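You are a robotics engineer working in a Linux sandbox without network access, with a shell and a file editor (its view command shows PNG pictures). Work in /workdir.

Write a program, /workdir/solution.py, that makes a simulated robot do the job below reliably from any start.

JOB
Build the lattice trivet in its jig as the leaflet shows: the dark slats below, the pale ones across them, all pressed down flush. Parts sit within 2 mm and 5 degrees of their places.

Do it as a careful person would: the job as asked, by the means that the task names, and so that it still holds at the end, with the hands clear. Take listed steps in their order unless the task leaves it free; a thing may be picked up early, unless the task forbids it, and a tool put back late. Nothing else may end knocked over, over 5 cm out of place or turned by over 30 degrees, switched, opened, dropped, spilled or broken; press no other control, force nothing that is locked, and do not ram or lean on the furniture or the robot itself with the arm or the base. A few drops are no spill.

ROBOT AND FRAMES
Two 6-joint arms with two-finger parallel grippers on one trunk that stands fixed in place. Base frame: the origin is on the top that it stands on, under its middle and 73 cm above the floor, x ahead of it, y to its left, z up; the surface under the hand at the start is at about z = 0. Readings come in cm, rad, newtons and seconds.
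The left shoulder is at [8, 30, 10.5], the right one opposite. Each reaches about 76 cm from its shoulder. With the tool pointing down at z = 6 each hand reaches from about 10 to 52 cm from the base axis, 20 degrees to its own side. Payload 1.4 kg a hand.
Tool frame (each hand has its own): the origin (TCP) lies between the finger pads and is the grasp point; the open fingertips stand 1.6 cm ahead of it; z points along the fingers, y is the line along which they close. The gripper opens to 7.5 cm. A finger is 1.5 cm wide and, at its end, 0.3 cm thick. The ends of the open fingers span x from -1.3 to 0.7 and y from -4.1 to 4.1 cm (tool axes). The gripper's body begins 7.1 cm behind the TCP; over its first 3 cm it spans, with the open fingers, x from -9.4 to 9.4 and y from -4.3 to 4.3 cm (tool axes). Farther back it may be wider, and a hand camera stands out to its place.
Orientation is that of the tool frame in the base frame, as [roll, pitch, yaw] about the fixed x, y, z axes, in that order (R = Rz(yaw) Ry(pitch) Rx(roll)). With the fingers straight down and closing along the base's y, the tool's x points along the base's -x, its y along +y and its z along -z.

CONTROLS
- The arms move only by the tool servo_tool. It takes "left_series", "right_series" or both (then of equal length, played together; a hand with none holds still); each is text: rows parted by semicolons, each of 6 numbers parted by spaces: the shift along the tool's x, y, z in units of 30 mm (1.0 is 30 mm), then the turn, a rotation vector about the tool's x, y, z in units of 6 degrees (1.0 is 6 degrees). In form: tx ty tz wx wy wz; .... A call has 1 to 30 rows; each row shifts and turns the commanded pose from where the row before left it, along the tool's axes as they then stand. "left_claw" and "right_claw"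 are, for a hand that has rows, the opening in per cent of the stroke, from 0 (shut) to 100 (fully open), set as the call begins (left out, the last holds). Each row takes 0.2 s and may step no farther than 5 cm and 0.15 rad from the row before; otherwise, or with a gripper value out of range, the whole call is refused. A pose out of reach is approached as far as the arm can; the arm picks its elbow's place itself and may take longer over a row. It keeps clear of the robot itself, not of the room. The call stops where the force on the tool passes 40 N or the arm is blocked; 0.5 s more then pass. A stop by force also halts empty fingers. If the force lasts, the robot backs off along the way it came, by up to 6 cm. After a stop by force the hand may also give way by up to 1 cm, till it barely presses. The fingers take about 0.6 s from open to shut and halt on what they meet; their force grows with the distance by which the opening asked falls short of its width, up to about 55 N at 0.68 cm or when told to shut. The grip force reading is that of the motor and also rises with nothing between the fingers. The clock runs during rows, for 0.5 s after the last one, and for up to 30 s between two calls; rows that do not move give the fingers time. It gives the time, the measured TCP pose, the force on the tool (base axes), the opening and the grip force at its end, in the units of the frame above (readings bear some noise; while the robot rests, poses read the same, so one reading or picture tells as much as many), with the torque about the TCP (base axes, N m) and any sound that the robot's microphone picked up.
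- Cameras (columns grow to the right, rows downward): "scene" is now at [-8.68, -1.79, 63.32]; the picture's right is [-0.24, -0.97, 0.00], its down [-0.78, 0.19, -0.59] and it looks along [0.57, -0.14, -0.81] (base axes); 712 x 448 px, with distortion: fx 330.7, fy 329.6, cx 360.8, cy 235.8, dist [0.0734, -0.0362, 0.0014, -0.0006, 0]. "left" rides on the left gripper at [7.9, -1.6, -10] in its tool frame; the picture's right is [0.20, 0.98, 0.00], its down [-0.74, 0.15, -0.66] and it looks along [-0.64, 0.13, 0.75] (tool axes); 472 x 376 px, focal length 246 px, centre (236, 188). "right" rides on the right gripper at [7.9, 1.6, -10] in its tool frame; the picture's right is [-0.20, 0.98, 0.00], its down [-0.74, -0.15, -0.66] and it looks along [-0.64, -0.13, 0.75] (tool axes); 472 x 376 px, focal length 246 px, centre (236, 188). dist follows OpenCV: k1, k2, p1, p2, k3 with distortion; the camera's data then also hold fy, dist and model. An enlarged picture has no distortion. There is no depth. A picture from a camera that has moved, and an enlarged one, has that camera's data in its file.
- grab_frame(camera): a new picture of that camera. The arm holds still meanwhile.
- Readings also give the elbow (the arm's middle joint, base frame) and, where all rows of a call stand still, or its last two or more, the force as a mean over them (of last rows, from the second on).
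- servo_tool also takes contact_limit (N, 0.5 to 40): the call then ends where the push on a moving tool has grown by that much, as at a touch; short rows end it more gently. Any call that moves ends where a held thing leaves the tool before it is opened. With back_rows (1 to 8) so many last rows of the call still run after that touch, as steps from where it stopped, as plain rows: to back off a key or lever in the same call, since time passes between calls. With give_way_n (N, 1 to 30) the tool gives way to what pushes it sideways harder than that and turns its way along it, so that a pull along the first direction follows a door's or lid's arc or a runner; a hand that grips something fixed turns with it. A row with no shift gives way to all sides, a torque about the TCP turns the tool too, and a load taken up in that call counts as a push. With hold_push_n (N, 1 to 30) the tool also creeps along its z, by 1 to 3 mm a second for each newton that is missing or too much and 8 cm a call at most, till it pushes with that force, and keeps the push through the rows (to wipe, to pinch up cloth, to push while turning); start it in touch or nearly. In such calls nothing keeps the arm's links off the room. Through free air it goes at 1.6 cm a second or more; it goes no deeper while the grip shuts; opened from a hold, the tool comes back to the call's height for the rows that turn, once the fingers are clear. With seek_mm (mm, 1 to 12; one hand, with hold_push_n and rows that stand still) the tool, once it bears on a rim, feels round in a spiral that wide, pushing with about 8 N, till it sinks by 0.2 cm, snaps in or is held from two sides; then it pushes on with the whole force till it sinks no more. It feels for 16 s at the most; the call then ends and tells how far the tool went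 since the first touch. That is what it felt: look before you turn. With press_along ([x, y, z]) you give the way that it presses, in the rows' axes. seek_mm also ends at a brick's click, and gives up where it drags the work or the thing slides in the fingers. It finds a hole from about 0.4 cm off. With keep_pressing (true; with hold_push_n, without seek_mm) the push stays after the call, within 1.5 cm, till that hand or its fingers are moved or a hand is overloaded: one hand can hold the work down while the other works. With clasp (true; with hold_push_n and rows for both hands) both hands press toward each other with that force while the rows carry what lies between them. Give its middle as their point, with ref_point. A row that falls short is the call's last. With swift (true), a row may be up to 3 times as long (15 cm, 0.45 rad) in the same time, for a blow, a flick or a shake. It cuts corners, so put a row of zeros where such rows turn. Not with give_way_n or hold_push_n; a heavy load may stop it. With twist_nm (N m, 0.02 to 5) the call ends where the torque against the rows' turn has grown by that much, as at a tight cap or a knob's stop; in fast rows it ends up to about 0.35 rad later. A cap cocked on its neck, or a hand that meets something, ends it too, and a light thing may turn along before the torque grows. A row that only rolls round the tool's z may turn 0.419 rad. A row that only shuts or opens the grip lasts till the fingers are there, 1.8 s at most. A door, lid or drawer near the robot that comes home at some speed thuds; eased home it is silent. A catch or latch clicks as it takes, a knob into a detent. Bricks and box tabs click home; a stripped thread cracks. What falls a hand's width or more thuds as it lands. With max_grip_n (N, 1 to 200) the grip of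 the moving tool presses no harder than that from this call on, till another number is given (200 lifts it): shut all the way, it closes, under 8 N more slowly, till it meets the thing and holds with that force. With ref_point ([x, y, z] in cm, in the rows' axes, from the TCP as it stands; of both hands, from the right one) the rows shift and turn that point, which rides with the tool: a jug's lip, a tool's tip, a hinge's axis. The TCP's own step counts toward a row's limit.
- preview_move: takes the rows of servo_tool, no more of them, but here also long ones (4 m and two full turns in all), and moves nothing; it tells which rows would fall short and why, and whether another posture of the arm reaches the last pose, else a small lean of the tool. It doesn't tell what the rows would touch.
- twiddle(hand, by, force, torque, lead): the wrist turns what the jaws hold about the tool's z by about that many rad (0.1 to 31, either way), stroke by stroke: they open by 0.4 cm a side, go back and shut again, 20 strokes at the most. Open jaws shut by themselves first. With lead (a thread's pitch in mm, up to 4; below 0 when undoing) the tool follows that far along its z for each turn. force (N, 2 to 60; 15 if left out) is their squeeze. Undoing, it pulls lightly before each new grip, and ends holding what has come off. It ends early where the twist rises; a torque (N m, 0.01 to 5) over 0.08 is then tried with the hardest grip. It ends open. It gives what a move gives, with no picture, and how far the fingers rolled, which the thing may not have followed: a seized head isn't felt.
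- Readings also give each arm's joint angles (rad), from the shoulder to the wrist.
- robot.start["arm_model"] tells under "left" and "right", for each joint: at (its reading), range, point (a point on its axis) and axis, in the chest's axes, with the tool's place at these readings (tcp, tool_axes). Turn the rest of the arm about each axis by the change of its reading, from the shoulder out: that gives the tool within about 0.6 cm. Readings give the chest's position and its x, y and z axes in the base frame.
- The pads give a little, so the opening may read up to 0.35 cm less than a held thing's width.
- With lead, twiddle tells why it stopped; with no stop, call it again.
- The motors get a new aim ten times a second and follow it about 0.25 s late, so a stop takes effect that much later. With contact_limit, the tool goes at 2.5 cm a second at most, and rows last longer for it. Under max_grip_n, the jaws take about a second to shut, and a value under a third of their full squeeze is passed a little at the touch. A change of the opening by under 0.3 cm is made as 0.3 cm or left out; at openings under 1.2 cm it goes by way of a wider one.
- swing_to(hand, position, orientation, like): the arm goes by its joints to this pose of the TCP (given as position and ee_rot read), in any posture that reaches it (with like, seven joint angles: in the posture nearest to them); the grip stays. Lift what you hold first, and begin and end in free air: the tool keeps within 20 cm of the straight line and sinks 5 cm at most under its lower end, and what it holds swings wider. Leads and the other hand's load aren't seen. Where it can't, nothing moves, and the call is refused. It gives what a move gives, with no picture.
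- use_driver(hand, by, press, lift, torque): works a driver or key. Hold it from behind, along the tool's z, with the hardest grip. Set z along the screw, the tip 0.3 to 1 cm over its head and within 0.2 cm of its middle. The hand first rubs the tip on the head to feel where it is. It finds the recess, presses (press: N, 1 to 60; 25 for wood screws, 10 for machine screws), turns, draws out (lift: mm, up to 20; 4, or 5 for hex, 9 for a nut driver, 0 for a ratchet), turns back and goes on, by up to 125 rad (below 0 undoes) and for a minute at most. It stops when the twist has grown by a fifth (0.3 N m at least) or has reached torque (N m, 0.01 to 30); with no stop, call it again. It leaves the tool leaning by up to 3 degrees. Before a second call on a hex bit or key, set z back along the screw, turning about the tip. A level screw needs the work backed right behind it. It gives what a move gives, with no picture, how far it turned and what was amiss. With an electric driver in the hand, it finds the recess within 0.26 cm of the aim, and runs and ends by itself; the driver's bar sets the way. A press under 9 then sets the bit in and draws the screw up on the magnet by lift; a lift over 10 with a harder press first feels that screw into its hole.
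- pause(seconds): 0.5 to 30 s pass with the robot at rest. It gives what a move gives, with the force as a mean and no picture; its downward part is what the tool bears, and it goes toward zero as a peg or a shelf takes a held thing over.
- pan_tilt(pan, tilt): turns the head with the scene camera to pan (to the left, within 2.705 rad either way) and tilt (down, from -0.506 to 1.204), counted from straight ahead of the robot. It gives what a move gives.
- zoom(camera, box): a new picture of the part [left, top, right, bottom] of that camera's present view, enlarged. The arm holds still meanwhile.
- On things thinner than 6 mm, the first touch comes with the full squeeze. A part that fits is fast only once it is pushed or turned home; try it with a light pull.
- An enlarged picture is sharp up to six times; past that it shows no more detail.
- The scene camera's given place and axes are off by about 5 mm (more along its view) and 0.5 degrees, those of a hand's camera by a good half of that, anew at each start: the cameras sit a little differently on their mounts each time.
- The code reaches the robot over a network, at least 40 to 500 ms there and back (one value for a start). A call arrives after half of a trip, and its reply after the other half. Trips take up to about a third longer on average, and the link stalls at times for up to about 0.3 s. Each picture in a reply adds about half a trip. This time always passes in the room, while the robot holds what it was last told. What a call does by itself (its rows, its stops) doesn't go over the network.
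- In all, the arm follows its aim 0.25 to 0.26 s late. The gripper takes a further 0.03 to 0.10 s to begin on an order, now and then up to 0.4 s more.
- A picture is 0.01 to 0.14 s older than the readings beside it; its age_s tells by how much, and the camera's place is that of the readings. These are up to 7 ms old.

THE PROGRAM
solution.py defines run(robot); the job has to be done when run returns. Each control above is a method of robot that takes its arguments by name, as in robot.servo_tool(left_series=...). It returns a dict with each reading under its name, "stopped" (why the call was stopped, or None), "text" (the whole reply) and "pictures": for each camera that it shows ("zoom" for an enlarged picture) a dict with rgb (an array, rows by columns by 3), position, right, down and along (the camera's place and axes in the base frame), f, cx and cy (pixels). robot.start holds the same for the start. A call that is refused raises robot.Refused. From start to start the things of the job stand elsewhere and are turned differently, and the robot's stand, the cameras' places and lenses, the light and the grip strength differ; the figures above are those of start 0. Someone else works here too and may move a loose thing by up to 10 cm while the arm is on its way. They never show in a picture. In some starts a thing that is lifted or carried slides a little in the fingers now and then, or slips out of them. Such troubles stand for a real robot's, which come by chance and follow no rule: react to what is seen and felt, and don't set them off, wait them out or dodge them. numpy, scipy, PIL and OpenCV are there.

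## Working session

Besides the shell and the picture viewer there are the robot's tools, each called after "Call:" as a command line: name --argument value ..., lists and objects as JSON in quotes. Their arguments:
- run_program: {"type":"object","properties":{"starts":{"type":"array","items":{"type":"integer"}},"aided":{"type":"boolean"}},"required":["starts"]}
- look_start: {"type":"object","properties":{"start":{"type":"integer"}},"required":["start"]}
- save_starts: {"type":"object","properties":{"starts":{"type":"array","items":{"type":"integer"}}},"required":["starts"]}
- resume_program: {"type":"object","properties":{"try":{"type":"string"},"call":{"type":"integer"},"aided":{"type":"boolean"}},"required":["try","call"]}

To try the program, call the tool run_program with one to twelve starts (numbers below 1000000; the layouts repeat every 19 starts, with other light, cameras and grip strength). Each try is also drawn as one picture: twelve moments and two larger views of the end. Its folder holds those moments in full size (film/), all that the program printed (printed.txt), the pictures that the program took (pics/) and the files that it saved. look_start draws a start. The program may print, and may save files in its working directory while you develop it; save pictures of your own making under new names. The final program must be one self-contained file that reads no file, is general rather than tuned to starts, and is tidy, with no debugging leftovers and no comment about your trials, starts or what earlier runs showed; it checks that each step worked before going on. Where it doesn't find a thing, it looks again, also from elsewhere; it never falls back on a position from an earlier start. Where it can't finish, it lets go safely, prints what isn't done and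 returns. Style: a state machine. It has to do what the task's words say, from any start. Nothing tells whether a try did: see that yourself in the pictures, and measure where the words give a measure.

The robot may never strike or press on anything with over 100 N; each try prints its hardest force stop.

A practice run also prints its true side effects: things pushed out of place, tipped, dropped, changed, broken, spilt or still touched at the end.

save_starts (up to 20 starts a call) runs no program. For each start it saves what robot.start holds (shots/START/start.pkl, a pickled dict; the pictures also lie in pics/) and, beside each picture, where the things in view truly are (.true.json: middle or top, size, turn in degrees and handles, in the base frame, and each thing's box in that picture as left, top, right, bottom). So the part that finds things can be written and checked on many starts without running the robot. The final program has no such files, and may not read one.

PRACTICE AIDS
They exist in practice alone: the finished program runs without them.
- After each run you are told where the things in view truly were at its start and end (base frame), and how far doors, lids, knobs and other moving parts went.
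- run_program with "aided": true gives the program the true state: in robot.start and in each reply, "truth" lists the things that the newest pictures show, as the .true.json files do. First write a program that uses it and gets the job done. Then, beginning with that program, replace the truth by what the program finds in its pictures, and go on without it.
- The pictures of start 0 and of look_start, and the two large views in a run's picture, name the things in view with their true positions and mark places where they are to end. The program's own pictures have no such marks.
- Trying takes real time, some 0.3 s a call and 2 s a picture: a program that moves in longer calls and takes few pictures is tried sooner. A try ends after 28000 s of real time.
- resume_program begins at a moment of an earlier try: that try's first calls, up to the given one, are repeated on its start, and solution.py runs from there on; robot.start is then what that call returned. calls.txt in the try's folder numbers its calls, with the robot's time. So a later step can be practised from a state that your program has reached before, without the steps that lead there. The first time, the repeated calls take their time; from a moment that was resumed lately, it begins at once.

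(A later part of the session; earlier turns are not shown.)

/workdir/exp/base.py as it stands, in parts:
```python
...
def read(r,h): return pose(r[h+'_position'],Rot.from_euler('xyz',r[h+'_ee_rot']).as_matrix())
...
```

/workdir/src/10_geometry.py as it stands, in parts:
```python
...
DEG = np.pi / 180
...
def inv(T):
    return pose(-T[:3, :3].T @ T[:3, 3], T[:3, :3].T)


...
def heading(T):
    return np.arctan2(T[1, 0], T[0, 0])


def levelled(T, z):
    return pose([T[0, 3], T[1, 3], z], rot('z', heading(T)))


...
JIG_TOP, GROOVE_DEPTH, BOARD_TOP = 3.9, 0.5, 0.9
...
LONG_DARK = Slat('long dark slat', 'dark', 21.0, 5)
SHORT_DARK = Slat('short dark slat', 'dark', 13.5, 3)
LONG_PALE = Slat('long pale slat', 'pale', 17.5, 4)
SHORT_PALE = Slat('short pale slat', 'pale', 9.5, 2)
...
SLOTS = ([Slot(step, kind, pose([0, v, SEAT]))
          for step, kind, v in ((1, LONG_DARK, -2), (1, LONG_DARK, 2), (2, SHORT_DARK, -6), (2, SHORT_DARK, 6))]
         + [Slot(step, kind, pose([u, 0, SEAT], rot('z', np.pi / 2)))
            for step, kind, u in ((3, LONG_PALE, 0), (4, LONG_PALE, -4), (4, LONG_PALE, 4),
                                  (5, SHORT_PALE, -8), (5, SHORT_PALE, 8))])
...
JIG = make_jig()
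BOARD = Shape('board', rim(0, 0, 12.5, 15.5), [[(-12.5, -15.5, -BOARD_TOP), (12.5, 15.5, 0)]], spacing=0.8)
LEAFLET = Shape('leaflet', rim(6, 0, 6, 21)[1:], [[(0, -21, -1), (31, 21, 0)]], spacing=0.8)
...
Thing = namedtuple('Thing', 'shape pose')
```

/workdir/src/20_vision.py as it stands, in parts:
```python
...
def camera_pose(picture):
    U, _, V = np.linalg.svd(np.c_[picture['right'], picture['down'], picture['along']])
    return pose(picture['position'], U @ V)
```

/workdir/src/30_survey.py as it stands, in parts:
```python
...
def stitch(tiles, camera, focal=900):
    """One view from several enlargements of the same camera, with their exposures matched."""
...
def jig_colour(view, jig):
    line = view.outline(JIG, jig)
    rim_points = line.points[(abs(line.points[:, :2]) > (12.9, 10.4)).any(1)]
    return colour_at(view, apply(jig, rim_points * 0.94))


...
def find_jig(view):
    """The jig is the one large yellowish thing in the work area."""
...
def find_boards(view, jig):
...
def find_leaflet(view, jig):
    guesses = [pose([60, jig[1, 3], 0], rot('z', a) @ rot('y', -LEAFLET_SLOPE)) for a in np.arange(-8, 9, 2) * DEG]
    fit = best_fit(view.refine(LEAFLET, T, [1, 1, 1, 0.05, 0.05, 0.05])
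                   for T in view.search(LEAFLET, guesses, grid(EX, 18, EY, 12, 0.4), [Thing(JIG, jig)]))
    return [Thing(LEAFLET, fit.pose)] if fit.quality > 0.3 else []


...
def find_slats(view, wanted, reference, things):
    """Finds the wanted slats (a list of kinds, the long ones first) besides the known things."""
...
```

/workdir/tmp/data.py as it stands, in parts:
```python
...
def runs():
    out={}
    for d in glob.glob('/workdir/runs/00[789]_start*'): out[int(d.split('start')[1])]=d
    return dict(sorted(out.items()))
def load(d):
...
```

```bash
cd /workdir && cat src/50_plan.py src/90_rec.py exp/e6.py exp/e7.py
```

```text
# ------------------------------------------------------------------ planning

Plan = namedtuple('Plan', 'cost arm slat grip opening target')
LEANS = np.array([-20, -12, -5, 3, 10, 17, 24, 31]) * DEG
RELEASE = 2.0


def attitude(T):
    """By how many quarter turns a slat lies rolled from the way it sits in the trivet."""
    return int(np.round(np.arctan2(T[2, 1], T[2, 2]) / (np.pi / 2))) % 4


def width(slat):
    return HIGH if attitude(slat.pose) % 2 else THICK


def grip_pose(quarter, along, way, lean, depth):
    """The tool's pose in the slat's frame, for a grip from above on a slat in this attitude."""
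    top = (THICK if quarter % 2 else HIGH) / 2
    off_centre = depth * (np.tan(39 * DEG - lean) - np.tan(lean)) / 2
    return (turn('x', -quarter * np.pi / 2) @ pose([along - way * off_centre, 0, top - depth + 0.55 * abs(np.sin(lean))])
            @ turn('z', np.pi * (way < 0)) @ turn('y', -lean) @ DOWN @ pose(-EZ * TIP))


def grips(kind, quarter):
    """Grips on the teeth of a slat, with their costs; the hand camera should see the slat's end."""
    depths = (0.9, 0.7) if quarter % 2 else (1.2, 1.0, 0.8)
    for along, way, lean, depth in itertools.product(kind.boxes[1:, :, 0].mean(1), (1, -1), LEANS, depths):
        in_view = kind.length / 2 + way * along
        cost = 0.12 * abs(along) + 1.5 * abs(lean - 3 * DEG) + 2 * (depths[0] - depth) + 2 * (in_view < 4)
        yield cost + 1.5 * (kind.look == 'pale' and in_view > 6.5), grip_pose(quarter, along, way, lean, depth)


def stance_cost(arm, T, things, gap, least=0.15):
    """How awkward it is for the arm to come straight down to this pose; infinite if it cannot."""
    q = arm.joints_for(T)
    margin = arm.margin(q)
    if margin < 0.03 or arm.margin(arm.joints_for(pose(EZ * 2.5) @ T)) < 0.02:
        return np.inf
    clear = arm.clearance(q, things, gap)
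    if clear < least:
        return np.inf
    return 6 * max(0.15 - margin, 0) + 4 * max(0.5 - clear, 0) + 0.6 * abs(q[4] - np.pi / 2) + 0.03 * np.hypot(
        T[0, 3] - 6, T[1, 3] - 30 * arm.side)


def pick_ups(arm, slat, things):
    """The ways in which the arm can take hold of the slat where it lies."""
    for cost, grip in grips(slat.shape, attitude(slat.pose)):
        for play in (1.5, 0.8):
            opening = width(slat) + play
            stance = stance_cost(arm, slat.pose @ grip, things, opening)
            if stance < np.inf:
                yield Plan(cost + stance + 1.5 - play, arm, slat, grip, opening, None)
                break


def with_target(plans, targets, things):
    """The cheapest of the plans that can also set the slat down at one of the targets."""
    best = Plan(np.inf, *[None] * 5)
    for plan in sorted(plans, key=lambda p: p.cost):
        if plan.cost > best.cost:
            break
        for target in targets:
            for T in (target, target @ turn('z', np.pi)):
                cost = plan.cost + stance_cost(plan.arm, T @ plan.grip, things, RELEASE)
                if cost < best.cost:
                    best = plan._replace(cost=cost, target=T)
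    return best


def calibration_postures(arm, jig, things, count=5):
    """Postures that look at the jig and differ from one another as much as they can."""
    out = jig[:2, 3] - [6, 30 * arm.side]
    postures = []
    for lean, tilt, spin, back in itertools.product((0, 15, 30, 40), (-20, 0, 20), (-90, -45, 0, 45, 90), (11, 14)):
        T = (pose(jig[:3, 3], rot('z', np.arctan2(out[1], out[0])) @ rot('y', -lean * DEG) @ rot('x', tilt * DEG))
             @ turn('z', spin * DEG) @ DOWN @ pose([-2, 0, -back]))
        q = arm.joints_for(T)
        if arm.margin(q) > 0.05 and apply(T, hand_points(OPEN))[:, 2].min() > 9 and arm.clearance(q, things, OPEN) >= 3:
            postures.append((q, T[2, 2] + abs(spin) / 200))
    chosen = [min(postures, key=lambda p: p[1])[0]]
    while len(chosen) < count:
        chosen.append(max((q for q, _ in postures), key=lambda q: min(
            np.linalg.norm((q - c) * [2, 2, 1, 1, 1, 0.4]) for c in chosen)))
    return chosen[:1] + sorted(chosen[1:], key=lambda q: q[5])


import pickle, time
np.set_printoptions(precision=2,suppress=True,linewidth=200)
class Rec:
    def __init__(s,robot): s.r=robot;s.log=[('start',{},robot.start)];s.Refused=robot.Refused;s.start=robot.start;s.n=0
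    def __getattr__(s,n):
        def f(**k):
            r=getattr(s.r,n)(**k); s.n+=1; s.log.append((n,k,r)); return r
        return f
    def save(s): pickle.dump(s.log,open('log.pkl','wb'))
def vd(A,B):
    d=to_vector(inv(A)@B); d[3:]/=DEG; return d
def draw(view,things,scale=2,name=None,occl=True):
    im=cv2.resize(np.clip(view.rgb,0,255).astype(np.uint8)[...,::-1],None,fx=scale,fy=scale,interpolation=cv2.INTER_CUBIC)
    for t in things:
        if t.pose is None or not len(t.shape.edges): continue
        l=view.outline(t.shape,t.pose,[o for o in things if o is not t and o.pose is not None] if occl else [])
        for p,c in zip(l.pixels,l.cues):
            col=(0,255,0) if c[1] else (255,0,0) if c[0] else (0,255,255) if c[2] else (255,0,255)
            cv2.circle(im,tuple(np.round(((p+.5)*scale-.5)*16).astype(int)),14,col,-1,cv2.LINE_AA,4)
    if name: cv2.imwrite(name,im)
    return im
def scene(R,head):
    tiles=[]
    for x0,x1 in ((8,36),(32,62)):
        for y0,y1 in ((-62,-18),(-22,24),(20,66)):
            px=head.project(np.array(list(itertools.product((x0,x1),(y0,y1),(0,5)))))
            box=np.clip(np.r_[px.min(0),px.max(0)],0,[712,448,712,448])
            tiles.append(R.zoom(camera='scene',box=[int(b) for b in box])['pictures']['zoom'])
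    return stitch(tiles,camera_pose(tiles[0]))
def run(robot):
    R=Rec(robot)
    try: go(R)
    finally: R.save()
def go(R):
    arms={n:Arm(R,n) for n in ('left','right')}
    for a in arms.values(): a.follow(a.between(a.aim,a.raised(a.aim,5))+a.between(a.raised(a.aim,5),PARKED))
    R.pan_tilt(pan=0.05,tilt=0.97)
    p=R.grab_frame(camera='scene')['pictures']['scene']
    v=scene(R,View(p,camera_pose(p)))
    f=find_jig(v);J=levelled(f.pose,JIG_TOP);v.camera=J@inv(f.pose)@v.camera
    fixed=[Thing(JIG,J)]+find_boards(v,J)+find_leaflet(v,J)
    S=find_slats(v,[x.kind for x in SLOTS],jig_colour(v,J),fixed)
    for a in arms.values():
        for i,q in enumerate(calibration_postures(a,J,fixed+S)):
            a.travel(q,fixed+S,OPEN)
            w=a.look()
            f=fit_jig(w,J,5 if i==0 else 2.5,np.array((-6,-3,0,3,6) if i==0 else (-2,0,2))*DEG)
            a.calibrate(J@inv(f.pose)@w.camera)
        a.travel(PARKED,fixed+S)
    seated=[];last=None
    for k,slot in enumerate(SLOTS):
        t0=time.time()
        plans=[p for a in arms.values() for s in S if s.shape is slot.kind and attitude(s.pose)==0 for p in pick_ups(a,s,fixed+seated+[o for o in S if o is not s])]
        P=with_target(plans,[J@slot.pose],fixed+seated)
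        if P.arm is None: print('no plan');continue
        a=P.arm;print('==',k,'call',R.n,a.name,'cost %.1f'%P.cost,'grip',P.grip[:3,3],'lean %.0f'%(np.arccos(-P.grip[2,2])/DEG),P.opening,'t %.1f'%(time.time()-t0))
        if last not in (None,a): last.travel(PARKED,fixed+S+seated)
        last=a
        rest=[o for o in S if o is not P.slat];things=fixed+seated+rest
        a.travel(a.raised(a.joints_for(P.slat.pose@P.grip),5.5),things+[P.slat],OPEN)
        w=a.look();kind=slot.kind
        f=best_fit(w.refine(kind,T,rest_spread(T,.3,.03),things,prior=P.slat.pose) for T in w.search(kind,[P.slat.pose],grid(P.slat.pose[:3,0],3,P.slat.pose[:3,1],1.5,.15),things))
        print(' look q %.2f'%f.quality,vd(P.slat.pose,f.pose));draw(w,[Thing(kind,f.pose)],2,'k%d_a.png'%k)
        G=f.pose@P.grip
        a.follow(a.line_to(pose(EZ*2.5)@G),P.opening,rest=2)
        lag=a.aim-a.joints
        a.follow([q+lag*.5 for q in a.line_to(G,.6)],rest=2);print(' at grasp',vd(G,a.tool))
        a.follow([a.aim],0,rest=4);H=inv(a.tool)@f.pose;H=inv(P.grip);print(' gap',a.gap,R.log[-1][2][a.name+'_finger_force'])
        a.load=Thing(kind,H);S=rest
        a.follow(a.line_to(pose(EZ*2.5)@G));things=fixed+seated+S
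        up=1.0 if kind.look=='dark' else 2.7
        goal=inv(J)@P.target
        a.travel(a.joints_for(pose(EZ*up)@P.target@inv(H)),things)
        def measure(tag):
            nonlocal H
            w=a.look();T=a.tool@H
            f=best_fit(w.refine(kind,X,[.5,.05,.3,.01,.08,.008],prior=T) for X in w.search(kind,[T],grid(T[:3,0],1.5,T[:3,2],.6,.15)))
            g=w.refine(JIG,J,[.5,.5,.5,.02,.02,.02],seated+[Thing(kind,f.pose)],radii=(8,6,4,3,2,1.5,1,1))
            rel=inv(g.pose)@f.pose
            print(' ',tag,'q %.2f %.2f/%d'%(f.quality,g.quality,g.count),'dH',vd(T,f.pose),'dJ',vd(J,g.pose),'ERR',vd(goal,rel),'lag',(a.joints-a.aim)/DEG)
            H=inv(a.tool)@f.pose
            draw(w,[Thing(kind,f.pose),Thing(JIG,g.pose)]+seated,2,'k%d_%s.png'%(k,tag))
            return g.pose
        for i in range(3):
            Jl=measure('h%d'%i)
            want=pose(EZ*up)@Jl@goal@inv(H)
            if i<2: a.follow([a.aim+a.joints_for(want)-a.joints],rest=2)
        lag=a.aim-a.joints
        a.follow([q+lag for q in a.line_to(pose(-EZ*.4)@Jl@goal@inv(H),.3,a.tool)],rest=2);print('  force',a.force)
        measure('down')
        a.follow([a.aim],RELEASE,rest=2);a.load=None
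        a.follow(a.line_to(pose(EZ*3)@a.tool));a.follow([a.raised(a.aim,2.5)],OPEN,rest=2)
        w=a.look();g=w.refine(JIG,Jl,[.5,.5,.5,.02,.02,.02],seated+[Thing(kind,Jl@goal)],radii=(8,6,4,3,2,1.5,1,1))
        f=w.refine(kind,g.pose@goal,[.3,.3,.5,.05,.05,.03],seated+[Thing(JIG,g.pose)]);draw(w,[Thing(kind,f.pose),Thing(JIG,g.pose)],2,'k%d_z.png'%k)
        print('  RESULT q %.2f'%f.quality,vd(g.pose@goal,f.pose),[(t['centre'],t['tilt']) for t in R.log[-1][2].get('truth',[]) if t['name'].endswith('slat') and t['centre'][2]>4])
        seated.append(Thing(kind,J@goal))
    a.travel(PARKED,fixed+seated+S)
def scene(R,head):
    tiles=[]
    for x0,x1 in ((8,36),(32,62)):
        for y0,y1 in ((-62,-18),(-22,24),(20,66)):
            px=head.project(np.array(list(itertools.product((x0,x1),(y0,y1),(0,5)))))
            box=np.clip(np.r_[px.min(0),px.max(0)],0,[712,448,712,448])
            tiles.append(R.zoom(camera='scene',box=[int(b) for b in box])['pictures']['zoom'])
    return stitch(tiles,camera_pose(tiles[0]))
def run(robot):
    R=Rec(robot)
    try: go(R)
    finally: R.save()
def go(R):
    arms={n:Arm(R,n) for n in ('left','right')}
    for a in arms.values(): a.follow(a.between(a.aim,a.raised(a.aim,5))+a.between(a.raised(a.aim,5),PARKED))
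    R.pan_tilt(pan=0.05,tilt=0.97)
    p=R.grab_frame(camera='scene')['pictures']['scene']
    v=scene(R,View(p,camera_pose(p)))
    f=find_jig(v);J=levelled(f.pose,JIG_TOP);v.camera=J@inv(f.pose)@v.camera
    fixed=[Thing(JIG,J)]+find_boards(v,J)+find_leaflet(v,J)
    S=find_slats(v,[x.kind for x in SLOTS],jig_colour(v,J),fixed)
    for a in arms.values():
        for i,q in enumerate(calibration_postures(a,J,fixed+S)):
            a.travel(q,fixed+S,OPEN)
            w=a.look()
            f=fit_jig(w,J,5 if i==0 else 2.5,np.array((-6,-3,0,3,6) if i==0 else (-2,0,2))*DEG)
            a.calibrate(J@inv(f.pose)@w.camera)
        a.travel(PARKED,fixed+S)
    seated=[];last=None;quiet=[False]
    for k,slot in enumerate(SLOTS[:5]):
        t0=time.time()
        plans=[p for a in arms.values() for s in S if s.shape is slot.kind and attitude(s.pose)==0 for p in pick_ups(a,s,fixed+seated+[o for o in S if o is not s])]
        P=with_target(plans,[J@slot.pose],fixed+seated)
        if P.arm is None: print('no plan');continue
        a=P.arm;print('==',k,'call',R.n,a.name,'cost %.1f'%P.cost,'grip',P.grip[:3,3],'lean %.0f'%(np.arccos(-P.grip[2,2])/DEG),P.opening,'t %.1f'%(time.time()-t0))
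        if last not in (None,a): last.travel(PARKED,fixed+S+seated)
        last=a
        rest=[o for o in S if o is not P.slat];things=fixed+seated+rest
        a.travel(a.raised(a.joints_for(P.slat.pose@P.grip),5.5),things+[P.slat],OPEN)
        w=a.look();kind=slot.kind
        f=best_fit(w.refine(kind,T,rest_spread(T,.3,.03),things,prior=P.slat.pose) for T in w.search(kind,[P.slat.pose],grid(P.slat.pose[:3,0],3,P.slat.pose[:3,1],1.5,.15),things))
        print(' look q %.2f'%f.quality,vd(P.slat.pose,f.pose));draw(w,[Thing(kind,f.pose)],2,'k%d_a.png'%k)
        G=f.pose@P.grip
        a.follow(a.line_to(pose(EZ*2.5)@G),P.opening,rest=2)
        lag=a.aim-a.joints
        a.follow([q+lag*.5 for q in a.line_to(G,.6)],rest=2);print(' at grasp',vd(G,a.tool))
        a.follow([a.aim],0,rest=4);H=inv(a.tool)@f.pose;H=inv(P.grip);print(' gap',a.gap,R.log[-1][2][a.name+'_finger_force'])
        a.load=Thing(kind,H);S=rest
        a.follow(a.line_to(pose(EZ*2.5)@G));things=fixed+seated+S
        up=1.0 if kind.look=='dark' else 2.7
        goal=inv(J)@P.target
        a.travel(a.joints_for(pose(EZ*up)@P.target@inv(H)),things)
        def measure(tag):
            nonlocal H
            w=a.look();T=a.tool@H
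            f=best_fit(w.refine(kind,X,[.5,.05,.3,.01,.08,.008],prior=T) for X in w.search(kind,[T],grid(T[:3,0],1.5,T[:3,2],.6,.15)))
            g=w.refine(JIG,J,[.5,.5,.5,.02,.02,.02],seated+[Thing(kind,f.pose)],radii=(8,6,4,3,2,1.5,1,1))
            rel=inv(g.pose)@f.pose
            if not quiet[0]: print(' ',tag,'q %.2f %.2f/%d'%(f.quality,g.quality,g.count),'dH',vd(T,f.pose),'dJ',vd(J,g.pose),'ERR',vd(goal,rel),'lag',(a.joints-a.aim)/DEG)
            H=inv(a.tool)@f.pose
            draw(w,[Thing(kind,f.pose),Thing(JIG,g.pose)]+seated,2,'k%d_%s.png'%(k,tag))
            return g.pose
        if k in (1,4):
            quiet[0]=True
            for off in ((.25,0,0),(0,.2,0),(0,0,1.),(-.35,.1,0),(.1,-.3,.7),(.3,.3,-1)):
              for method in ('wiggle','seek'):
                O=pose([off[0],off[1],0],rot('z',off[2]*DEG))
                for i in range(3):
                    if i!=1: Jl=measure('t')
                    want=pose(EZ*up)@Jl@goal@O@inv(H)
                    if i<2: a.follow([a.aim+a.joints_for(want)-a.joints],rest=1)
                e=vd(goal,inv(Jl)@a.tool@H);start=a.aim
                hgt=lambda:(a.tool@H)[2,3]-(Jl@goal)[2,3]
                lag=a.aim-a.joints;base=a.tool
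                low=pose(-EZ*(hgt()+.3))@base
                a.follow([q+lag for q in a.line_to(low,.3,a.tool)],rest=2);hs=[hgt()]
                if hs[-1]>.35:
                    if method=='wiggle':
                        for r in (.3,.5,.7,.9):
                            C=pose(EZ*(min(hgt(),1.1)-.7+.3))@low@H
                            path=[a.joints_for(C@pose([r*np.cos(t),r*np.sin(t),0],rot('z',2.5*r*DEG*np.sin(2*t)))@inv(H))+lag for t in np.arange(10)*np.pi/4]
                            a.follow(path+[a.joints_for(C@inv(H))+lag],rest=1);hs.append(hgt())
                            if hs[-1]<.35: break
                    else:
                        r=R.servo_tool(**{a.name+'_series':'0 0 0 0 0 0; 0 0 0 0 0 0'},hold_push_n=6,seek_mm=5,press_along=list(-a.tool[2,:3]));a.take(r);hs.append(hgt());a.aim=a.joints
                        print([l for l in r['text'].split('\n') if not l.startswith(('left','right','chest','head'))][:3])
                print(k,method,off,'actual',e[[0,1,5,4]],'heights',np.array(hs),'F',a.force,'dJ',vd(J,Jl)[[0,1,5]])
                a.follow(a.line_to(pose(EZ*up)@Jl@goal@inv(H),.7),rest=1)
            quiet[0]=False
        for i in range(3):
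            Jl=measure('h%d'%i)
            want=pose(EZ*up)@Jl@goal@inv(H)
            if i<2: a.follow([a.aim+a.joints_for(want)-a.joints],rest=2)
        lag=a.aim-a.joints
        a.follow([q+lag for q in a.line_to(pose(-EZ*.4)@Jl@goal@inv(H),.3,a.tool)],rest=2);print('  force',a.force)
        measure('down')
        a.follow([a.aim],RELEASE,rest=2);a.load=None
        a.follow(a.line_to(pose(EZ*3)@a.tool));a.follow([a.raised(a.aim,2.5)],OPEN,rest=2)
        w=a.look();g=w.refine(JIG,Jl,[.5,.5,.5,.02,.02,.02],seated+[Thing(kind,Jl@goal)],radii=(8,6,4,3,2,1.5,1,1))
        f=w.refine(kind,g.pose@goal,[.3,.3,.5,.05,.05,.03],seated+[Thing(JIG,g.pose)]);draw(w,[Thing(kind,f.pose),Thing(JIG,g.pose)],2,'k%d_z.png'%k)
        print('  RESULT q %.2f'%f.quality,vd(g.pose@goal,f.pose))
        seated.append(Thing(kind,J@goal))
```

View /workdir/start0/pics/000_scene.png

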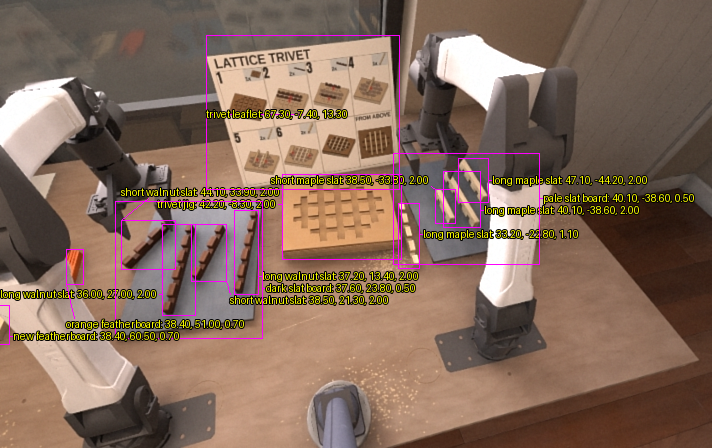

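```bash
cd /workdir && ls . runs runs/011_start4 shots | head -150; cat tmp/dev.py tmp/data.py tmp/mont.py tmp/t10.py; cat runs/011_start4/printed.txt | cut -c1-220
```

```text
.:
exp
pics
runs
shots
solution.py
src
start0
tmp

runs:
002_start1
003_start1
004_start1
005_start1
005_start4
006_start1
007_start19
007_start20
007_start21
007_start22
008_start23
008_start24
008_start25
008_start26
008_start27
008_start28
008_start29
008_start30
008_start31
008_start32
008_start33
008_start34
009_start35
009_start36
009_start37
010_start3
010_start4
011_start4
012_start4
012_start5

runs/011_start4:
calls.txt
film
film.png
k0_a.png
k0_down.png
k0_h0.png
k0_h1.png
k0_h2.png
k0_z.png
k1_a.png
k1_down.png
k1_h0.png
k1_h1.png
k1_h2.png
k1_z.png
k2_a.png
k2_down.png
k2_h0.png
k2_h1.png
k2_h2.png
k2_z.png
k3_a.png
k3_down.png
k3_h0.png
k3_h1.png
k3_h2.png
k3_z.png
k4_a.png
k4_down.png
k4_h0.png
k4_h1.png
k4_h2.png
k4_z.png
k5_a.png
k5_down.png
k5_h0.png
k5_h1.png
k5_h2.png
k5_z.png
k6_a.png
k6_down.png
k6_h0.png
k6_h1.png
k6_h2.png
k6_z.png
k7_a.png
k7_down.png
k7_h0.png
k7_h1.png
k7_h2.png
k7_z.png
k8_a.png
k8_down.png
k8_h0.png
k8_h1.png
k8_h2.png
k8_z.png
log.pkl
pics
printed.txt
solution.py

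shots:
0
1
10
11
12
13
14
15
16
17
18
2
3
4
5
6
7
8
9
import glob,sys,pickle,time
sys.path.insert(0,'/workdir/tmp')
for _f in sorted(glob.glob('/workdir/src/[0-8]*.py')): exec(compile(open(_f).read(),_f,'exec'))
from mont import mont
import data
np.set_printoptions(precision=2,suppress=True,linewidth=200)
KIND={'long walnut slat':LONG_DARK,'short walnut slat':SHORT_DARK,'long maple slat':LONG_PALE,'short maple slat':SHORT_PALE}
def draw(view,things,scale=2,im=None,occl=True):
    if im is None: im=cv2.resize(np.clip(view.rgb,0,255).astype(np.uint8)[...,::-1],None,fx=scale,fy=scale,interpolation=cv2.INTER_CUBIC)
    for t in things:
        l=view.outline(t.shape,t.pose,[o for o in things if o is not t] if occl else [])
        for p,c in zip(l.pixels,l.cues):
            col=(0,255,0) if c[1] else (255,0,0) if c[0] else (0,255,255) if c[2] else (255,0,255)
            cv2.circle(im,tuple(np.round(((p+.5)*scale-.5)*16).astype(int)),14,col,-1,cv2.LINE_AA,4)
    return im
def vd(A,B):
    d=to_vector(inv(A)@B); d[3:]/=DEG; return d
import glob,pickle
def runs():
    out={}
    for d in glob.glob('/workdir/runs/00[789]_start*'): out[int(d.split('start')[1])]=d
    return dict(sorted(out.items()))
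def load(d):
    L=pickle.load(open(d+'/log.pkl','rb'))
    truth=[r for n,k,r in L if n=='grab_frame'][0]['truth']
    tiles=[r['pictures']['zoom'] for n,k,r in L if n=='zoom']
    hands=[];last=L[0][2]
    for n,k,r in L:
        if 'left_position' in r: last=r
        if n=='grab_frame' and k['camera']!='scene': hands.append((k['camera'],r['pictures'][k['camera']],last,r['truth']))
    return L,truth,tiles,hands
import sys,cv2,numpy as np
def mont(ims,cols,out='tmp/a.png',scale=1.0):
    ims=[cv2.imread(i) if isinstance(i,str) else i for i in ims]
    if scale!=1: ims=[cv2.resize(i,None,fx=scale,fy=scale,interpolation=cv2.INTER_AREA if scale<1 else cv2.INTER_CUBIC) for i in ims]
    h=max(i.shape[0] for i in ims);w=max(i.shape[1] for i in ims)
    rows=(len(ims)+cols-1)//cols
    M=np.zeros((rows*h,cols*w,3),np.uint8)
    for k,i in enumerate(ims):
        M[k//cols*h:k//cols*h+i.shape[0],k%cols*w:k%cols*w+i.shape[1]]=i
    cv2.imwrite(out,M)
if __name__=='__main__':
    mont(sys.argv[3:],int(sys.argv[1]),scale=float(sys.argv[2]))
exec(open('/workdir/tmp/dev.py').read())
R=data.runs();ims=[]
sel=[int(a) for a in sys.argv[1:]] or list(R)
for s in sel:
    L,truth,tiles,hands=data.load(R[s]);t0=time.time()
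    v=stitch(tiles,camera_pose(tiles[0]))
    f=find_jig(v);J=levelled(f.pose,JIG_TOP);v.camera=J@inv(f.pose)@v.camera
    t=truth[0];Jt=pose(t['centre'][:2]+[3.9],rot('z',t['yaw']*DEG))
    if abs(vd(Jt,J)[5])>90:Jt=Jt@turn('z',np.pi)
    G=Jt@inv(J)
    B=find_boards(v,J);Lf=find_leaflet(v,J);t1=time.time()
    things=[Thing(JIG,J)]+B+Lf
    ref=jig_colour(v,J)
    S=find_slats(v,[x.kind for x in SLOTS],ref,things)
    print(s,'jig %.2f'%f.quality,vd(Jt,J)[[0,1,5]],'boards',len(B),'leaf',[(G@l.pose)[:2,3] for l in Lf],'slats',len(S),'t %.1f %.1f'%(t1-t0,time.time()-t1))
    for x in S:
        W=G@x.pose
        c=[t for t in truth if KIND.get(t['name']) is x.shape] or [truth[0]]
        t=min(c,key=lambda t:np.linalg.norm(W[:3,3]-t['centre']))
        e=W[:3,3]-t['centre'];ey=(heading(W)/DEG-t['yaw']+90)%180-90;tilt=np.arccos(np.clip(W[2,2],-1,1))/DEG
        q=v.refine(x.shape,x.pose,[.01]*6,things,radii=(1,))
        if abs(e).max()>.45 or abs(ey)>1.6 or abs(tilt-t['tilt'])>3 or q.quality<.6: print('   ',x.shape.name,t['centre'],e,'%.1f tilt %.0f/%d q %.2f'%(ey,tilt,t['tilt'],q.quality))
    if len(sel)<5: ims.append(draw(v,things+S,1))
if ims: mont(ims,1)
== 0 call 38 left cost 2.4 grip [ 2.49 -0.    1.53] lean 3 2.7 t 0.5
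 look q 0.77 [ 0.3  -0.08 -0.03 -0.59 -0.65 -0.26]
 at grasp [ 0.15  0.02 -0.07  0.02 -0.09 -0.14]
 gap 1.1 58.7
  h0 q 0.61 0.74/309 dH [-0.12  0.02 -0.13 -0.04  1.57  0.04] dJ [-0.03  0.16 -0.   -0.04  0.17 -0.29] ERR [ 0.11 -0.12  0.81  0.1   1.16  0.47] lag [-0.13 -0.1   0.3   0.02  0.13 -0.  ]
  h1 q 0.66 0.73/313 dH [-0.    0.01 -0.02 -0.04 -0.04 -0.05] dJ [-0.02  0.16 -0.02  0.06  0.01 -0.26] ERR [-0.07 -0.07  1.14 -0.38  0.48 -0.07] lag [-0.2  -0.35  0.36 -0.2  -0.01 -0.05]
  h2 q 0.59 0.72/312 dH [-0.    0.    0.01 -0.02  0.09 -0.03] dJ [-0.02  0.18 -0.   -0.04  0.07 -0.24] ERR [-0.02 -0.    1.04  0.04  0.22 -0.12] lag [-0.22 -0.55  0.58 -0.37 -0.14 -0.14]
  force [ 2.5 -0.6  3.3]
  down q 0.65 0.73/296 dH [ 0.02  0.01  0.04  0.03 -0.17  0.12] dJ [-0.04  0.15 -0.02  0.03  0.1  -0.3 ] ERR [-0.03  0.02  0.19  0.06 -0.15 -0.05] lag [-0.2  -0.39 -0.9   0.99 -0.25 -0.35]
  RESULT q 0.67 [ 0.02  0.04 -0.02  0.2   0.73  0.08] [([40.0, 4.0, 4.5], 0)]
== 1 call 56 left cost 2.6 grip [ 2.49 -0.    1.53] lean 3 2.7 t 0.3
 look q 0.73 [ 0.25 -0.21 -0.04 -0.74 -0.29 -0.02]
 at grasp [-0.    0.08 -0.13 -0.17 -0.17  0.02]
 gap 1.09 59.4
  h0 q 0.57 0.73/289 dH [ 0.04  0.03 -0.08 -0.03  0.87  0.12] dJ [-0.05  0.14 -0.02  0.06  0.12 -0.23] ERR [ 0.25 -0.3   0.99 -0.12  0.62  0.61] lag [-0.31  0.14 -0.32  0.25  0.11 -0.06]
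  h1 q 0.58 0.73/276 dH [ 0.01  0.01 -0.03 -0.05 -0.86 -0.01] dJ [-0.07  0.18 -0.01  0.11  0.02 -0.34] ERR [ 0.03  0.05  0.95 -0.09 -0.43  0.01] lag [-0.36 -0.25  0.29 -0.18 -0.15 -0.18]
  h2 q 0.58 0.73/276 dH [ 0.01  0.01 -0.03 -0.01 -0.34 -0.01] dJ [-0.06  0.17 -0.02  0.1   0.02 -0.34] ERR [ 0.04  0.06  0.92 -0.1  -0.77 -0.  ] lag [-0.18 -0.14  0.27 -0.07  0.23 -0.01]
  force [ 1.1 -1.1  3.3]
  down q 0.60 0.73/273 dH [-0.02  0.01 -0.07  0.09  2.7   0.01] dJ [-0.05  0.13 -0.03  0.16  0.09 -0.2 ] ERR [-0.1  -0.01  0.22 -0.06  2.39 -0.02] lag [-0.06 -0.03 -1.45  1.61  0.5   0.21]
  RESULT q 0.65 [ 0.02 -0.01 -0.11  0.04  0.72  0.05] [([40.0, 4.0, 4.5], 0), ([36.0, 4.1, 4.5], 0)]
== 2 call 74 left cost 2.6 grip [ 2.49 -0.    1.53] lean 3 2.7 t 0.5
 look q 0.70 [ 0.16  0.28 -0.05  0.07  0.45 -0.22]
 at grasp [ 0.08  0.05 -0.15 -0.17  0.31  0.03]
 gap 1.1 59.0
  h0 q 0.65 0.73/198 dH [-0.18  0.02 -0.13 -0.14  2.21  0.12] dJ [ 0.02  0.18 -0.03  0.07  0.03 -0.18] ERR [-0.11 -0.18  0.76 -0.05  2.12  0.26] lag [-0.11  0.08  0.22 -0.12 -0.04 -0.15]
  h1 q 0.68 0.72/209 dH [-0.02 -0.   -0.05 -0.18  0.05 -0.  ] dJ [ 0.03  0.17 -0.01 -0.1   0.   -0.28] ERR [-0.12 -0.15  1.17 -0.62  0.46  0.24] lag [-0.1  -0.31  0.27 -0.52 -0.    0.01]
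  h2 q 0.66 0.73/213 dH [ 0.    0.   -0.01 -0.09 -0.2   0.05] dJ [ 0.02  0.16  0.   -0.11  0.01 -0.24] ERR [-0.04  0.07  1.04  0.1  -0.55  0.09] lag [ 0.06  0.24 -0.85  0.39  0.17  0.24]
  force [ 0.7 -0.3  2.6]
  down q 0.61 0.71/186 dH [ 0.04  0.01 -0.07  0.02 -0.84  0.11] dJ [ 0.08  0.09 -0.06 -0.03  0.04 -0.08] ERR [-0.01  0.01  0.08 -0.6  -0.49 -0.18] lag [-0.02 -0.53 -0.58  0.24  0.17  0.03]
  RESULT q 0.67 [ 0.04  0.03  0.02 -0.26  0.38 -0.1 ] [([40.0, 4.0, 4.5], 0), ([36.0, 4.1, 4.5], 0), ([44.0, 4.1, 4.5], 0)]
== 3 call 92 left cost 2.5 grip [ 2.49 -0.    1.53] lean 3 2.7 t 0.2
 look q 0.75 [ 0.26 -0.26  0.04 -0.69 -0.3   0.1 ]
 at grasp [-0.14 -0.05 -0.41 -0.05 -0.29 -0.05]
 gap 1.09 59.2
  h0 q 0.58 0.82/191 dH [ 0.19  0.04 -0.2  -0.04  2.    0.15] dJ [-0.13  0.17 -0.    0.09  0.14 -0.34] ERR [ 0.26 -0.35  1.08 -0.22  2.11  0.74] lag [-0.29  0.08 -0.78  0.48 -0.13 -0.03]
  h1 q 0.59 0.82/187 dH [-0.03  0.01 -0.09 -0.07 -0.74 -0.07] dJ [-0.11  0.18 -0.02  0.15  0.02 -0.29] ERR [-0.03 -0.14  0.93 -0.61 -0.46 -0.35] lag [-0.33 -0.2  -0.4  -0.07  0.11 -0.31]
  h2 q 0.60 0.82/180 dH [ 0.01  0.   -0.05 -0.03 -0.34  0.  ] dJ [-0.06  0.15 -0.01  0.16  0.09 -0.23] ERR [-0.09  0.04  0.85 -0.12 -0.65 -0.13] lag [-0.14  0.01 -0.47 -0.11  0.34 -0.2 ]
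  force [ 1.7 -1.   3.7]
  down q 0.62 0.84/166 dH [ 0.03  0.01 -0.08 -0.11 -0.58 -0.03] dJ [-0.05  0.12 -0.04  0.19  0.09 -0.16] ERR [-0.01  0.07  0.09 -0.15 -0.53 -0.11] lag [-0.08 -0.25 -1.35  0.98  0.33 -0.15]
  RESULT q 0.64 [ 0.    0.07  0.02 -0.12  0.51  0.06] [([40.0, 4.0, 4.5], 0), ([36.0, 4.1, 4.5], 0), ([44.0, 4.1, 4.5], 0), ([32.0, 4.1, 4.5], 0)]
== 4 call 110 right cost 3.4 grip [ 4.5  -0.    1.57] lean 10 2.7 t 0.7
 look q 0.59 [0.41 0.13 0.04 0.11 0.12 0.27]
 at grasp [-0.02  0.03  0.04  0.04 -0.12 -0.12]
 gap 1.1 59.0
  h0 q 0.63 0.79/246 dH [-0.14 -0.    0.14 -0.11 -0.27 -0.25] dJ [-0.01  0.05  0.02  0.13 -0.22  0.12] ERR [-0.06  0.08  2.85  0.35 -0.5  -0.41] lag [-0.01  0.09 -0.28  0.61 -0.13  0.03]
  h1 q 0.66 0.80/241 dH [ 0.04 -0.    0.08 -0.09  0.12 -0.1 ] dJ [ 0.    0.05  0.04  0.19 -0.21  0.16] ERR [-0.01  0.11  2.45  0.09 -0.05 -0.29] lag [-0.18  0.28  0.08  0.34 -0.19  0.01]
  h2 q 0.65 0.79/238 dH [ 0.01 -0.    0.02 -0.04 -0.03 -0.03] dJ [ 0.03  0.11  0.01  0.16 -0.16  0.18] ERR [-0.08  0.01  2.76 -0.17  0.11 -0.06] lag [-0.18  0.19  0.24  0.1  -0.1   0.02]
  force [3.3 4.4 8.7]
  down q 0.65 0.80/194 dH [-0.01 -0.01 -0.05 -0.   -0.21  0.08] dJ [ 0.07  0.14 -0.07  0.21 -0.22  0.24] ERR [-0.1  -0.03  1.3  -0.71  0.48  0.03] lag [-0.21 -0.94 -1.59  2.05 -0.09 -0.01]
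  RESULT q 0.57 [-0.25  0.    1.01 -1.78  0.32  0.17] [([40.0, 4.1, 4.5], 0), ([36.0, 4.1, 4.5], 0), ([44.0, 4.1, 4.5], 0), ([32.0, 4.1, 4.5], 0), ([38.2, 4.1, 5.6], 0)]
== 5 call 130 right cost 3.4 grip [ 4.5  -0.    1.57] lean 10 2.7 t 0.5
 look q 0.62 [ 0.19  0.26 -0.03  0.06 -0.31 -0.02]
 at grasp [ 0.01 -0.03 -0.03  0.   -0.09  0.18]
 gap 1.1 59.0
  h0 q 0.65 0.78/217 dH [ 0.04 -0.    0.07 -0.1  -0.27 -0.  ] dJ [-0.02  0.06 -0.05  0.21 -0.11  0.06] ERR [-0.15 -0.05  3.14 -0.4  -0.17  0.07] lag [-0.3  -0.01 -0.68  0.43 -0.41 -0.38]
  h1 q 0.69 0.74/209 dH [ 0.   -0.    0.03 -0.08  0.13 -0.04] dJ [-0.03  0.1  -0.06  0.12  0.06  0.08] ERR [ 0.04  0.12  2.43  0.2  -0.14 -0.02] lag [-0.27  0.18 -0.35  0.34 -0.24 -0.4 ]
  h2 q 0.69 0.75/217 dH [ 0.01 -0.    0.02 -0.09  0.06 -0.  ] dJ [ 0.02  0.12 -0.02  0.14 -0.1   0.15] ERR [ 0.1   0.04  2.71  0.1  -0.05 -0.01] lag [-0.2   0.13 -0.33  0.5  -0.31 -0.39]
  force [1.3 1.6 2. ]
  down q 0.56 0.69/160 dH [ 0.02 -0.    0.    0.01 -0.12 -0.05] dJ [-0.01  0.13 -0.05  0.2  -0.1   0.13] ERR [ 0.07 -0.04  0.09 -0.04  0.01 -0.12] lag [-0.13 -0.16 -0.93  1.31 -0.29 -0.23]
  RESULT q 0.57 [ 0.13 -0.02 -0.01  0.23  0.9   0.17] [([40.0, 4.1, 4.5], 0), ([36.0, 4.1, 4.5], 0), ([44.0, 4.1, 4.5], 0), ([32.0, 4.2, 4.5], 0), ([38.0, 0.1, 4.5], 0), ([38.3, 4.1, 5.6], 0)]
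== 6 call 148 right cost 3.8 grip [-4.5   0.    1.57] lean 10 2.7 t 0.2
 look q 0.60 [-0.36 -0.18  0.06 -0.24 -0.    0.02]
 at grasp [ 0.    0.01 -0.05 -0.27 -0.17 -0.08]
 gap 1.1 59.0
  h0 q 0.63 0.79/190 dH [ 0.1   0.01  0.06  0.09 -0.1  -0.07] dJ [ 0.1   0.05  0.05  0.11 -0.19  0.19] ERR [ 0.15 -0.25  2.38 -0.1   0.44  0.02] lag [-0.32 -0.18  1.   -0.49 -0.59 -0.56]
  h1 q 0.61 0.78/193 dH [-0.02  0.01  0.05  0.09 -0.07 -0.03] dJ [ 0.1   0.08  0.04  0.1  -0.27  0.15] ERR [-0.06 -0.04  2.76 -0.13 -0.29 -0.35] lag [-0.19 -0.49  1.53 -0.69 -0.27 -0.1 ]
  h2 q 0.62 0.77/194 dH [-0.    0.    0.01  0.03 -0.02  0.01] dJ [ 0.04  0.01  0.04  0.16 -0.23  0.08] ERR [ 0.02  0.24  3.07  0.52 -0.41  0.12] lag [-0.17 -0.38  0.57 -0.38 -0.26 -0.11]
  force [2.4 4.1 3.4]
  down q 0.56 0.76/165 dH [-0.19 -0.   -0.01  0.   -0.38  0.02] dJ [-0.01 -0.02  0.01  0.09 -0.25  0.07] ERR [-0.28  0.02  0.15 -0.   -0.54  0.12] lag [-0.07 -0.7  -0.05  0.41 -0.09 -0.11]
  RESULT q 0.57 [-0.01  0.    0.04  0.08 -0.04  0.21] [([40.0, 4.1, 4.5], 0), ([36.0, 4.1, 4.5], 0), ([44.0, 4.1, 4.5], 0), ([32.0, 4.1, 4.5], 0), ([38.0, 8.1, 4.5], 0), ([38.0, 0.1, 4.5], 0), ([38.3, 4.1, 5.6], 0)]
== 7 call 166 right cost 2.9 grip [-0.49  0.    1.53] lean 3 2.7 t 0.2
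 look q 0.61 [-0.37 -0.13  0.01  0.    0.31 -0.09]
 at grasp [ 0.02 -0.1  -0.13  0.21 -0.26 -0.05]
 gap 1.1 59.1
  h0 q 0.61 0.77/119 dH [-0.03  0.01  0.03  0.07  0.84 -0.11] dJ [-0.01  0.14 -0.1   0.27  0.08  0.23] ERR [ 0.15 -0.12  2.97  0.65  0.62 -0.1 ] lag [-0.38 -0.33  0.19 -0.14 -0.44 -0.59]
  h1 q 0.64 0.76/114 dH [-0.02  0.01  0.03  0.05  0.2  -0.04] dJ [ 0.02  0.15 -0.07  0.25  0.02  0.25] ERR [ 0.02 -0.01  2.67 -0.19  0.32 -0.02] lag [-0.36  0.04 -0.3   0.17 -0.36 -0.63]
  h2 q 0.65 0.76/112 dH [-0.01  0.    0.02  0.06  0.02  0.01] dJ [-0.    0.17 -0.06  0.22 -0.01  0.28] ERR [-0.05  0.03  2.66 -0.17  0.37 -0.04] lag [-0.34  0.37 -0.66  0.57 -0.39 -0.59]
  force [ 0.9 -0.1  3.4]
  down q 0.55 0.74/88 dH [-0.01 -0.   -0.   -0.05  0.1  -0.  ] dJ [-0.05  0.15 -0.09  0.17  0.    0.29] ERR [-0.08  0.05  0.12  0.18 -0.18 -0.12] lag [-0.28 -0.28 -0.76  0.94 -0.35 -0.42]
  RESULT q 0.58 [-0.18  0.01  0.07 -0.95 -1.66  0.09] [([40.0, 4.1, 4.5], 0), ([36.0, 4.1, 4.5], 0), ([44.0, 4.1, 4.5], 0), ([32.0, 4.1, 4.5], 0), ([38.0, 8.1, 4.5], 0), ([38.0, 0.1, 4.5], 0), ([38.3, 4.1, 5.6], 0), ([38
== 8 call 184 right cost 4.6 grip [ 0.55 -0.    1.55] lean 31 2.7 t 0.1
 look q 0.60 [ 0.1   0.32  0.02 -0.02 -0.1  -0.09]
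 at grasp [-0.07 -0.09 -0.   -0.15 -0.   -0.15]
 gap 1.1 59.1
  h0 q 0.60 0.61/88 dH [ 0.25 -0.02 -0.03 -0.09 -0.22  0.02] dJ [ 0.08 -0.03  0.13  0.05 -0.21  0.04] ERR [ 0.11  0.21  2.18  0.32 -0.93  0.11] lag [-0.47  0.59 -0.51  0.29 -0.7  -0.47]
  h1 q 0.63 0.62/86 dH [ 0.01 -0.01  0.   -0.04 -0.05 -0.01] dJ [ 0.07 -0.01  0.1   0.07 -0.33  0.05] ERR [ 0.03 -0.01  2.79  0.13  0.12 -0.23] lag [-0.38  0.51 -0.51  0.46 -0.46 -0.2 ]
  h2 q 0.62 0.57/81 dH [ 0.03 -0.01  0.01 -0.07 -0.12  0.05] dJ [ 0.05 -0.02  0.14 -0.   -0.16  0.11] ERR [ 0.04  0.01  2.42 -0.2   0.01  0.23] lag [-0.33 -0.22  1.54 -1.05 -0.33 -0.47]
  force [-0.8 -2.3 -0.1]
  down q 0.62 0.45/92 dH [-0.03 -0.    0.01  0.01  0.27  0.01] dJ [-0.05  0.13  0.58 -1.56  1.71 -0.8 ] ERR [ 0.04 -0.06  0.24 -2.14 -1.08  0.92] lag [-0.23 -0.85  0.89 -0.09 -0.27 -0.37]
  RESULT q 0.57 [ 0.03 -0.05  0.06 -0.4  -0.28 -0.01] [([40.0, 4.1, 4.5], 0), ([36.0, 4.1, 4.5], 0), ([44.0, 4.1, 4.5], 0), ([32.0, 4.1, 4.5], 0), ([38.0, 8.1, 4.5], 0), ([38.0, 0.1, 4.5], 0), ([38.3, 4.1, 5.6], 0), ([38
Traceback (most recent call last):
  File "solution.py", line 941, in run
    try: go(R)
         ~~^^^
  File "solution.py", line 1006, in go
    a.travel(PARKED,fixed+seated+S)
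    ~~~~~~~~^^^^^^^^^^^^^^^^^^^^^^^
  File "solution.py", line 819, in travel
    self.follow(self.route(goal, things, max(self.gap, gap or 0)), gap, rest=2)
                ~~~~~~~~~~^^^^^^^^^^^^^^^^^^^^^^^^^^^^^^^^^^^^^^^
  File "solution.py", line 783, in route
    raise Trouble('no free way for the %s arm' % self.name)
<run_path>.Trouble: no free way for the right arm
```

```bash
cd /workdir; cat > tmp/t11.py <<'E'
exec(open('/workdir/tmp/dev.py').read())
R=data.runs();W={}
for s in R:
    L,truth,tiles,hands=data.load(R[s])
    v=stitch(tiles,camera_pose(tiles[0]))
    f=find_jig(v);J=levelled(f.pose,JIG_TOP);v.camera=J@inv(f.pose)@v.camera
    things=[Thing(JIG,J)]+find_boards(v,J)+find_leaflet(v,J)
    S=find_slats(v,[x.kind for x in SLOTS],jig_colour(v,J),things)
    names={JIG:'JIG',BOARD:'BOARD',LEAFLET:'LEAFLET',LONG_DARK:'LONG_DARK',SHORT_DARK:'SHORT_DARK',LONG_PALE:'LONG_PALE',SHORT_PALE:'SHORT_PALE'}
    W[s%19]=([(names[t.shape],t.pose) for t in things+S],[t for t in truth if 'slat' not in t['name'] and 'jig' not in t['name'] and 'leaflet' not in t['name']])
    print(s%19,'jig',J[:2,3],'%.0f'%(heading(J)/DEG),[(t['name'],t['centre'],t['size']) for t in W[s%19][1]])
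pickle.dump(W,open('tmp/worlds.pkl','wb'))
E
python tmp/t11.py | cut -c1-330
```

```text
0 jig [41.38 -7.76] 83 [('black star knob', [28.5, 70.5, 1.4], [4.3, 3.8, 2.7]), ('new featherboard', [38.4, 60.5, 0.7], [19.8, 5.4, 1.4]), ('orange featherboard', [38.4, 51.0, 0.7], [19.8, 5.4, 1.4])]
1 jig [35.15  2.81] 90 [('orange featherboard', [33.4, 61.0, 0.7], [19.8, 5.4, 1.4]), ('new featherboard', [33.4, 70.5, 0.7], [19.8, 5.4, 1.4])]
2 jig [35.18 10.91] 104 [('orange featherboard', [38.4, 71.0, 0.7], [19.8, 5.4, 1.4]), ('new featherboard', [38.4, 80.5, 0.7], [19.8, 5.4, 1.4])]
3 jig [34.41 -6.47] 93 [('black star knob', [28.5, 70.5, 1.4], [4.3, 3.8, 2.7]), ('new featherboard', [38.4, 60.5, 0.7], [19.8, 5.4, 1.4]), ('orange featherboard', [38.4, 51.0, 0.7], [19.8, 5.4, 1.4])]
4 jig [37.3   3.95] 90 [('orange featherboard', [38.4, 61.0, 0.7], [19.8, 5.4, 1.4]), ('new featherboard', [38.4, 70.5, 0.7], [19.8, 5.4, 1.4])]
5 jig [40.32 -2.93] 90 [('orange featherboard', [38.4, 56.0, 0.7], [19.8, 5.4, 1.4]), ('new featherboard', [38.4, 65.5, 0.7], [19.8, 5.4, 1.4])]
6 jig [21.98 -4.99] 160 [('orange featherboard', [28.4, 56.0, 0.7], [19.8, 5.4, 1.4]), ('new featherboard', [28.4, 65.5, 0.7], [19.8, 5.4, 1.4])]
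7 jig [33.11 12.12] 23 [('orange featherboard', [38.4, 71.0, 0.7], [19.8, 5.4, 1.4]), ('new featherboard', [38.4, 80.5, 0.7], [19.8, 5.4, 1.4])]
8 jig [40.19  3.44] 91 [('orange featherboard', [38.4, 61.0, 0.7], [19.8, 5.4, 1.4]), ('new featherboard', [38.4, 70.5, 0.7], [19.8, 5.4, 1.4])]
9 jig [34.43  5.37] 100 [('orange featherboard', [33.4, 66.0, 0.7], [19.8, 5.4, 1.4]), ('new featherboard', [33.4, 75.5, 0.7], [19.8, 5.4, 1.4])]
10 jig [32.    1.91] 67 [('orange featherboard', [38.4, 61.0, 0.7], [19.8, 5.4, 1.4]), ('new featherboard', [38.4, 70.5, 0.7], [19.8, 5.4, 1.4])]
11 jig [42.33 -4.23] 100 [('orange featherboard', [38.4, 56.0, 0.7], [19.8, 5.4, 1.4]), ('new featherboard', [38.4, 65.5, 0.7], [19.8, 5.4, 1.4])]
12 jig [39.13 -0.93] -1 [('orange featherboard', [38.4, 61.0, 0.7], [19.8, 5.4, 1.4]), ('new featherboard', [38.4, 70.5, 0.7], [19.8, 5.4, 1.4])]
13 jig [34.3   7.84] 96 [('orange featherboard', [38.4, 66.0, 0.7], [19.8, 5.4, 1.4]), ('new featherboard', [38.4, 75.5, 0.7], [19.8, 5.4, 1.4])]
14 jig [40.05 -3.29] 90 [('orange featherboard', [38.4, 56.0, 0.7], [19.8, 5.4, 1.4]), ('new featherboard', [38.4, 65.5, 0.7], [19.8, 5.4, 1.4])]
15 jig [38.13  9.67] 175 [('orange featherboard', [33.4, 66.0, 0.7], [19.8, 5.4, 1.4]), ('new featherboard', [33.4, 75.5, 0.7], [19.8, 5.4, 1.4])]
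16 jig [31.55 -5.69] 165 [('orange featherboard', [38.4, 56.0, 0.7], [19.8, 5.4, 1.4]), ('new featherboard', [38.4, 65.5, 0.7], [19.8, 5.4, 1.4])]
17 jig [40.02 12.17] 90 [('orange featherboard', [38.4, 71.0, 0.7], [19.8, 5.4, 1.4]), ('new featherboard', [38.4, 80.5, 0.7], [19.8, 5.4, 1.4])]
18 jig [29.66 12.08] 64 [('orange featherboard', [28.4, 71.0, 0.7], [19.8, 5.4, 1.4]), ('new featherboard', [28.4, 80.5, 0.7], [19.8, 5.4, 1.4])]
```

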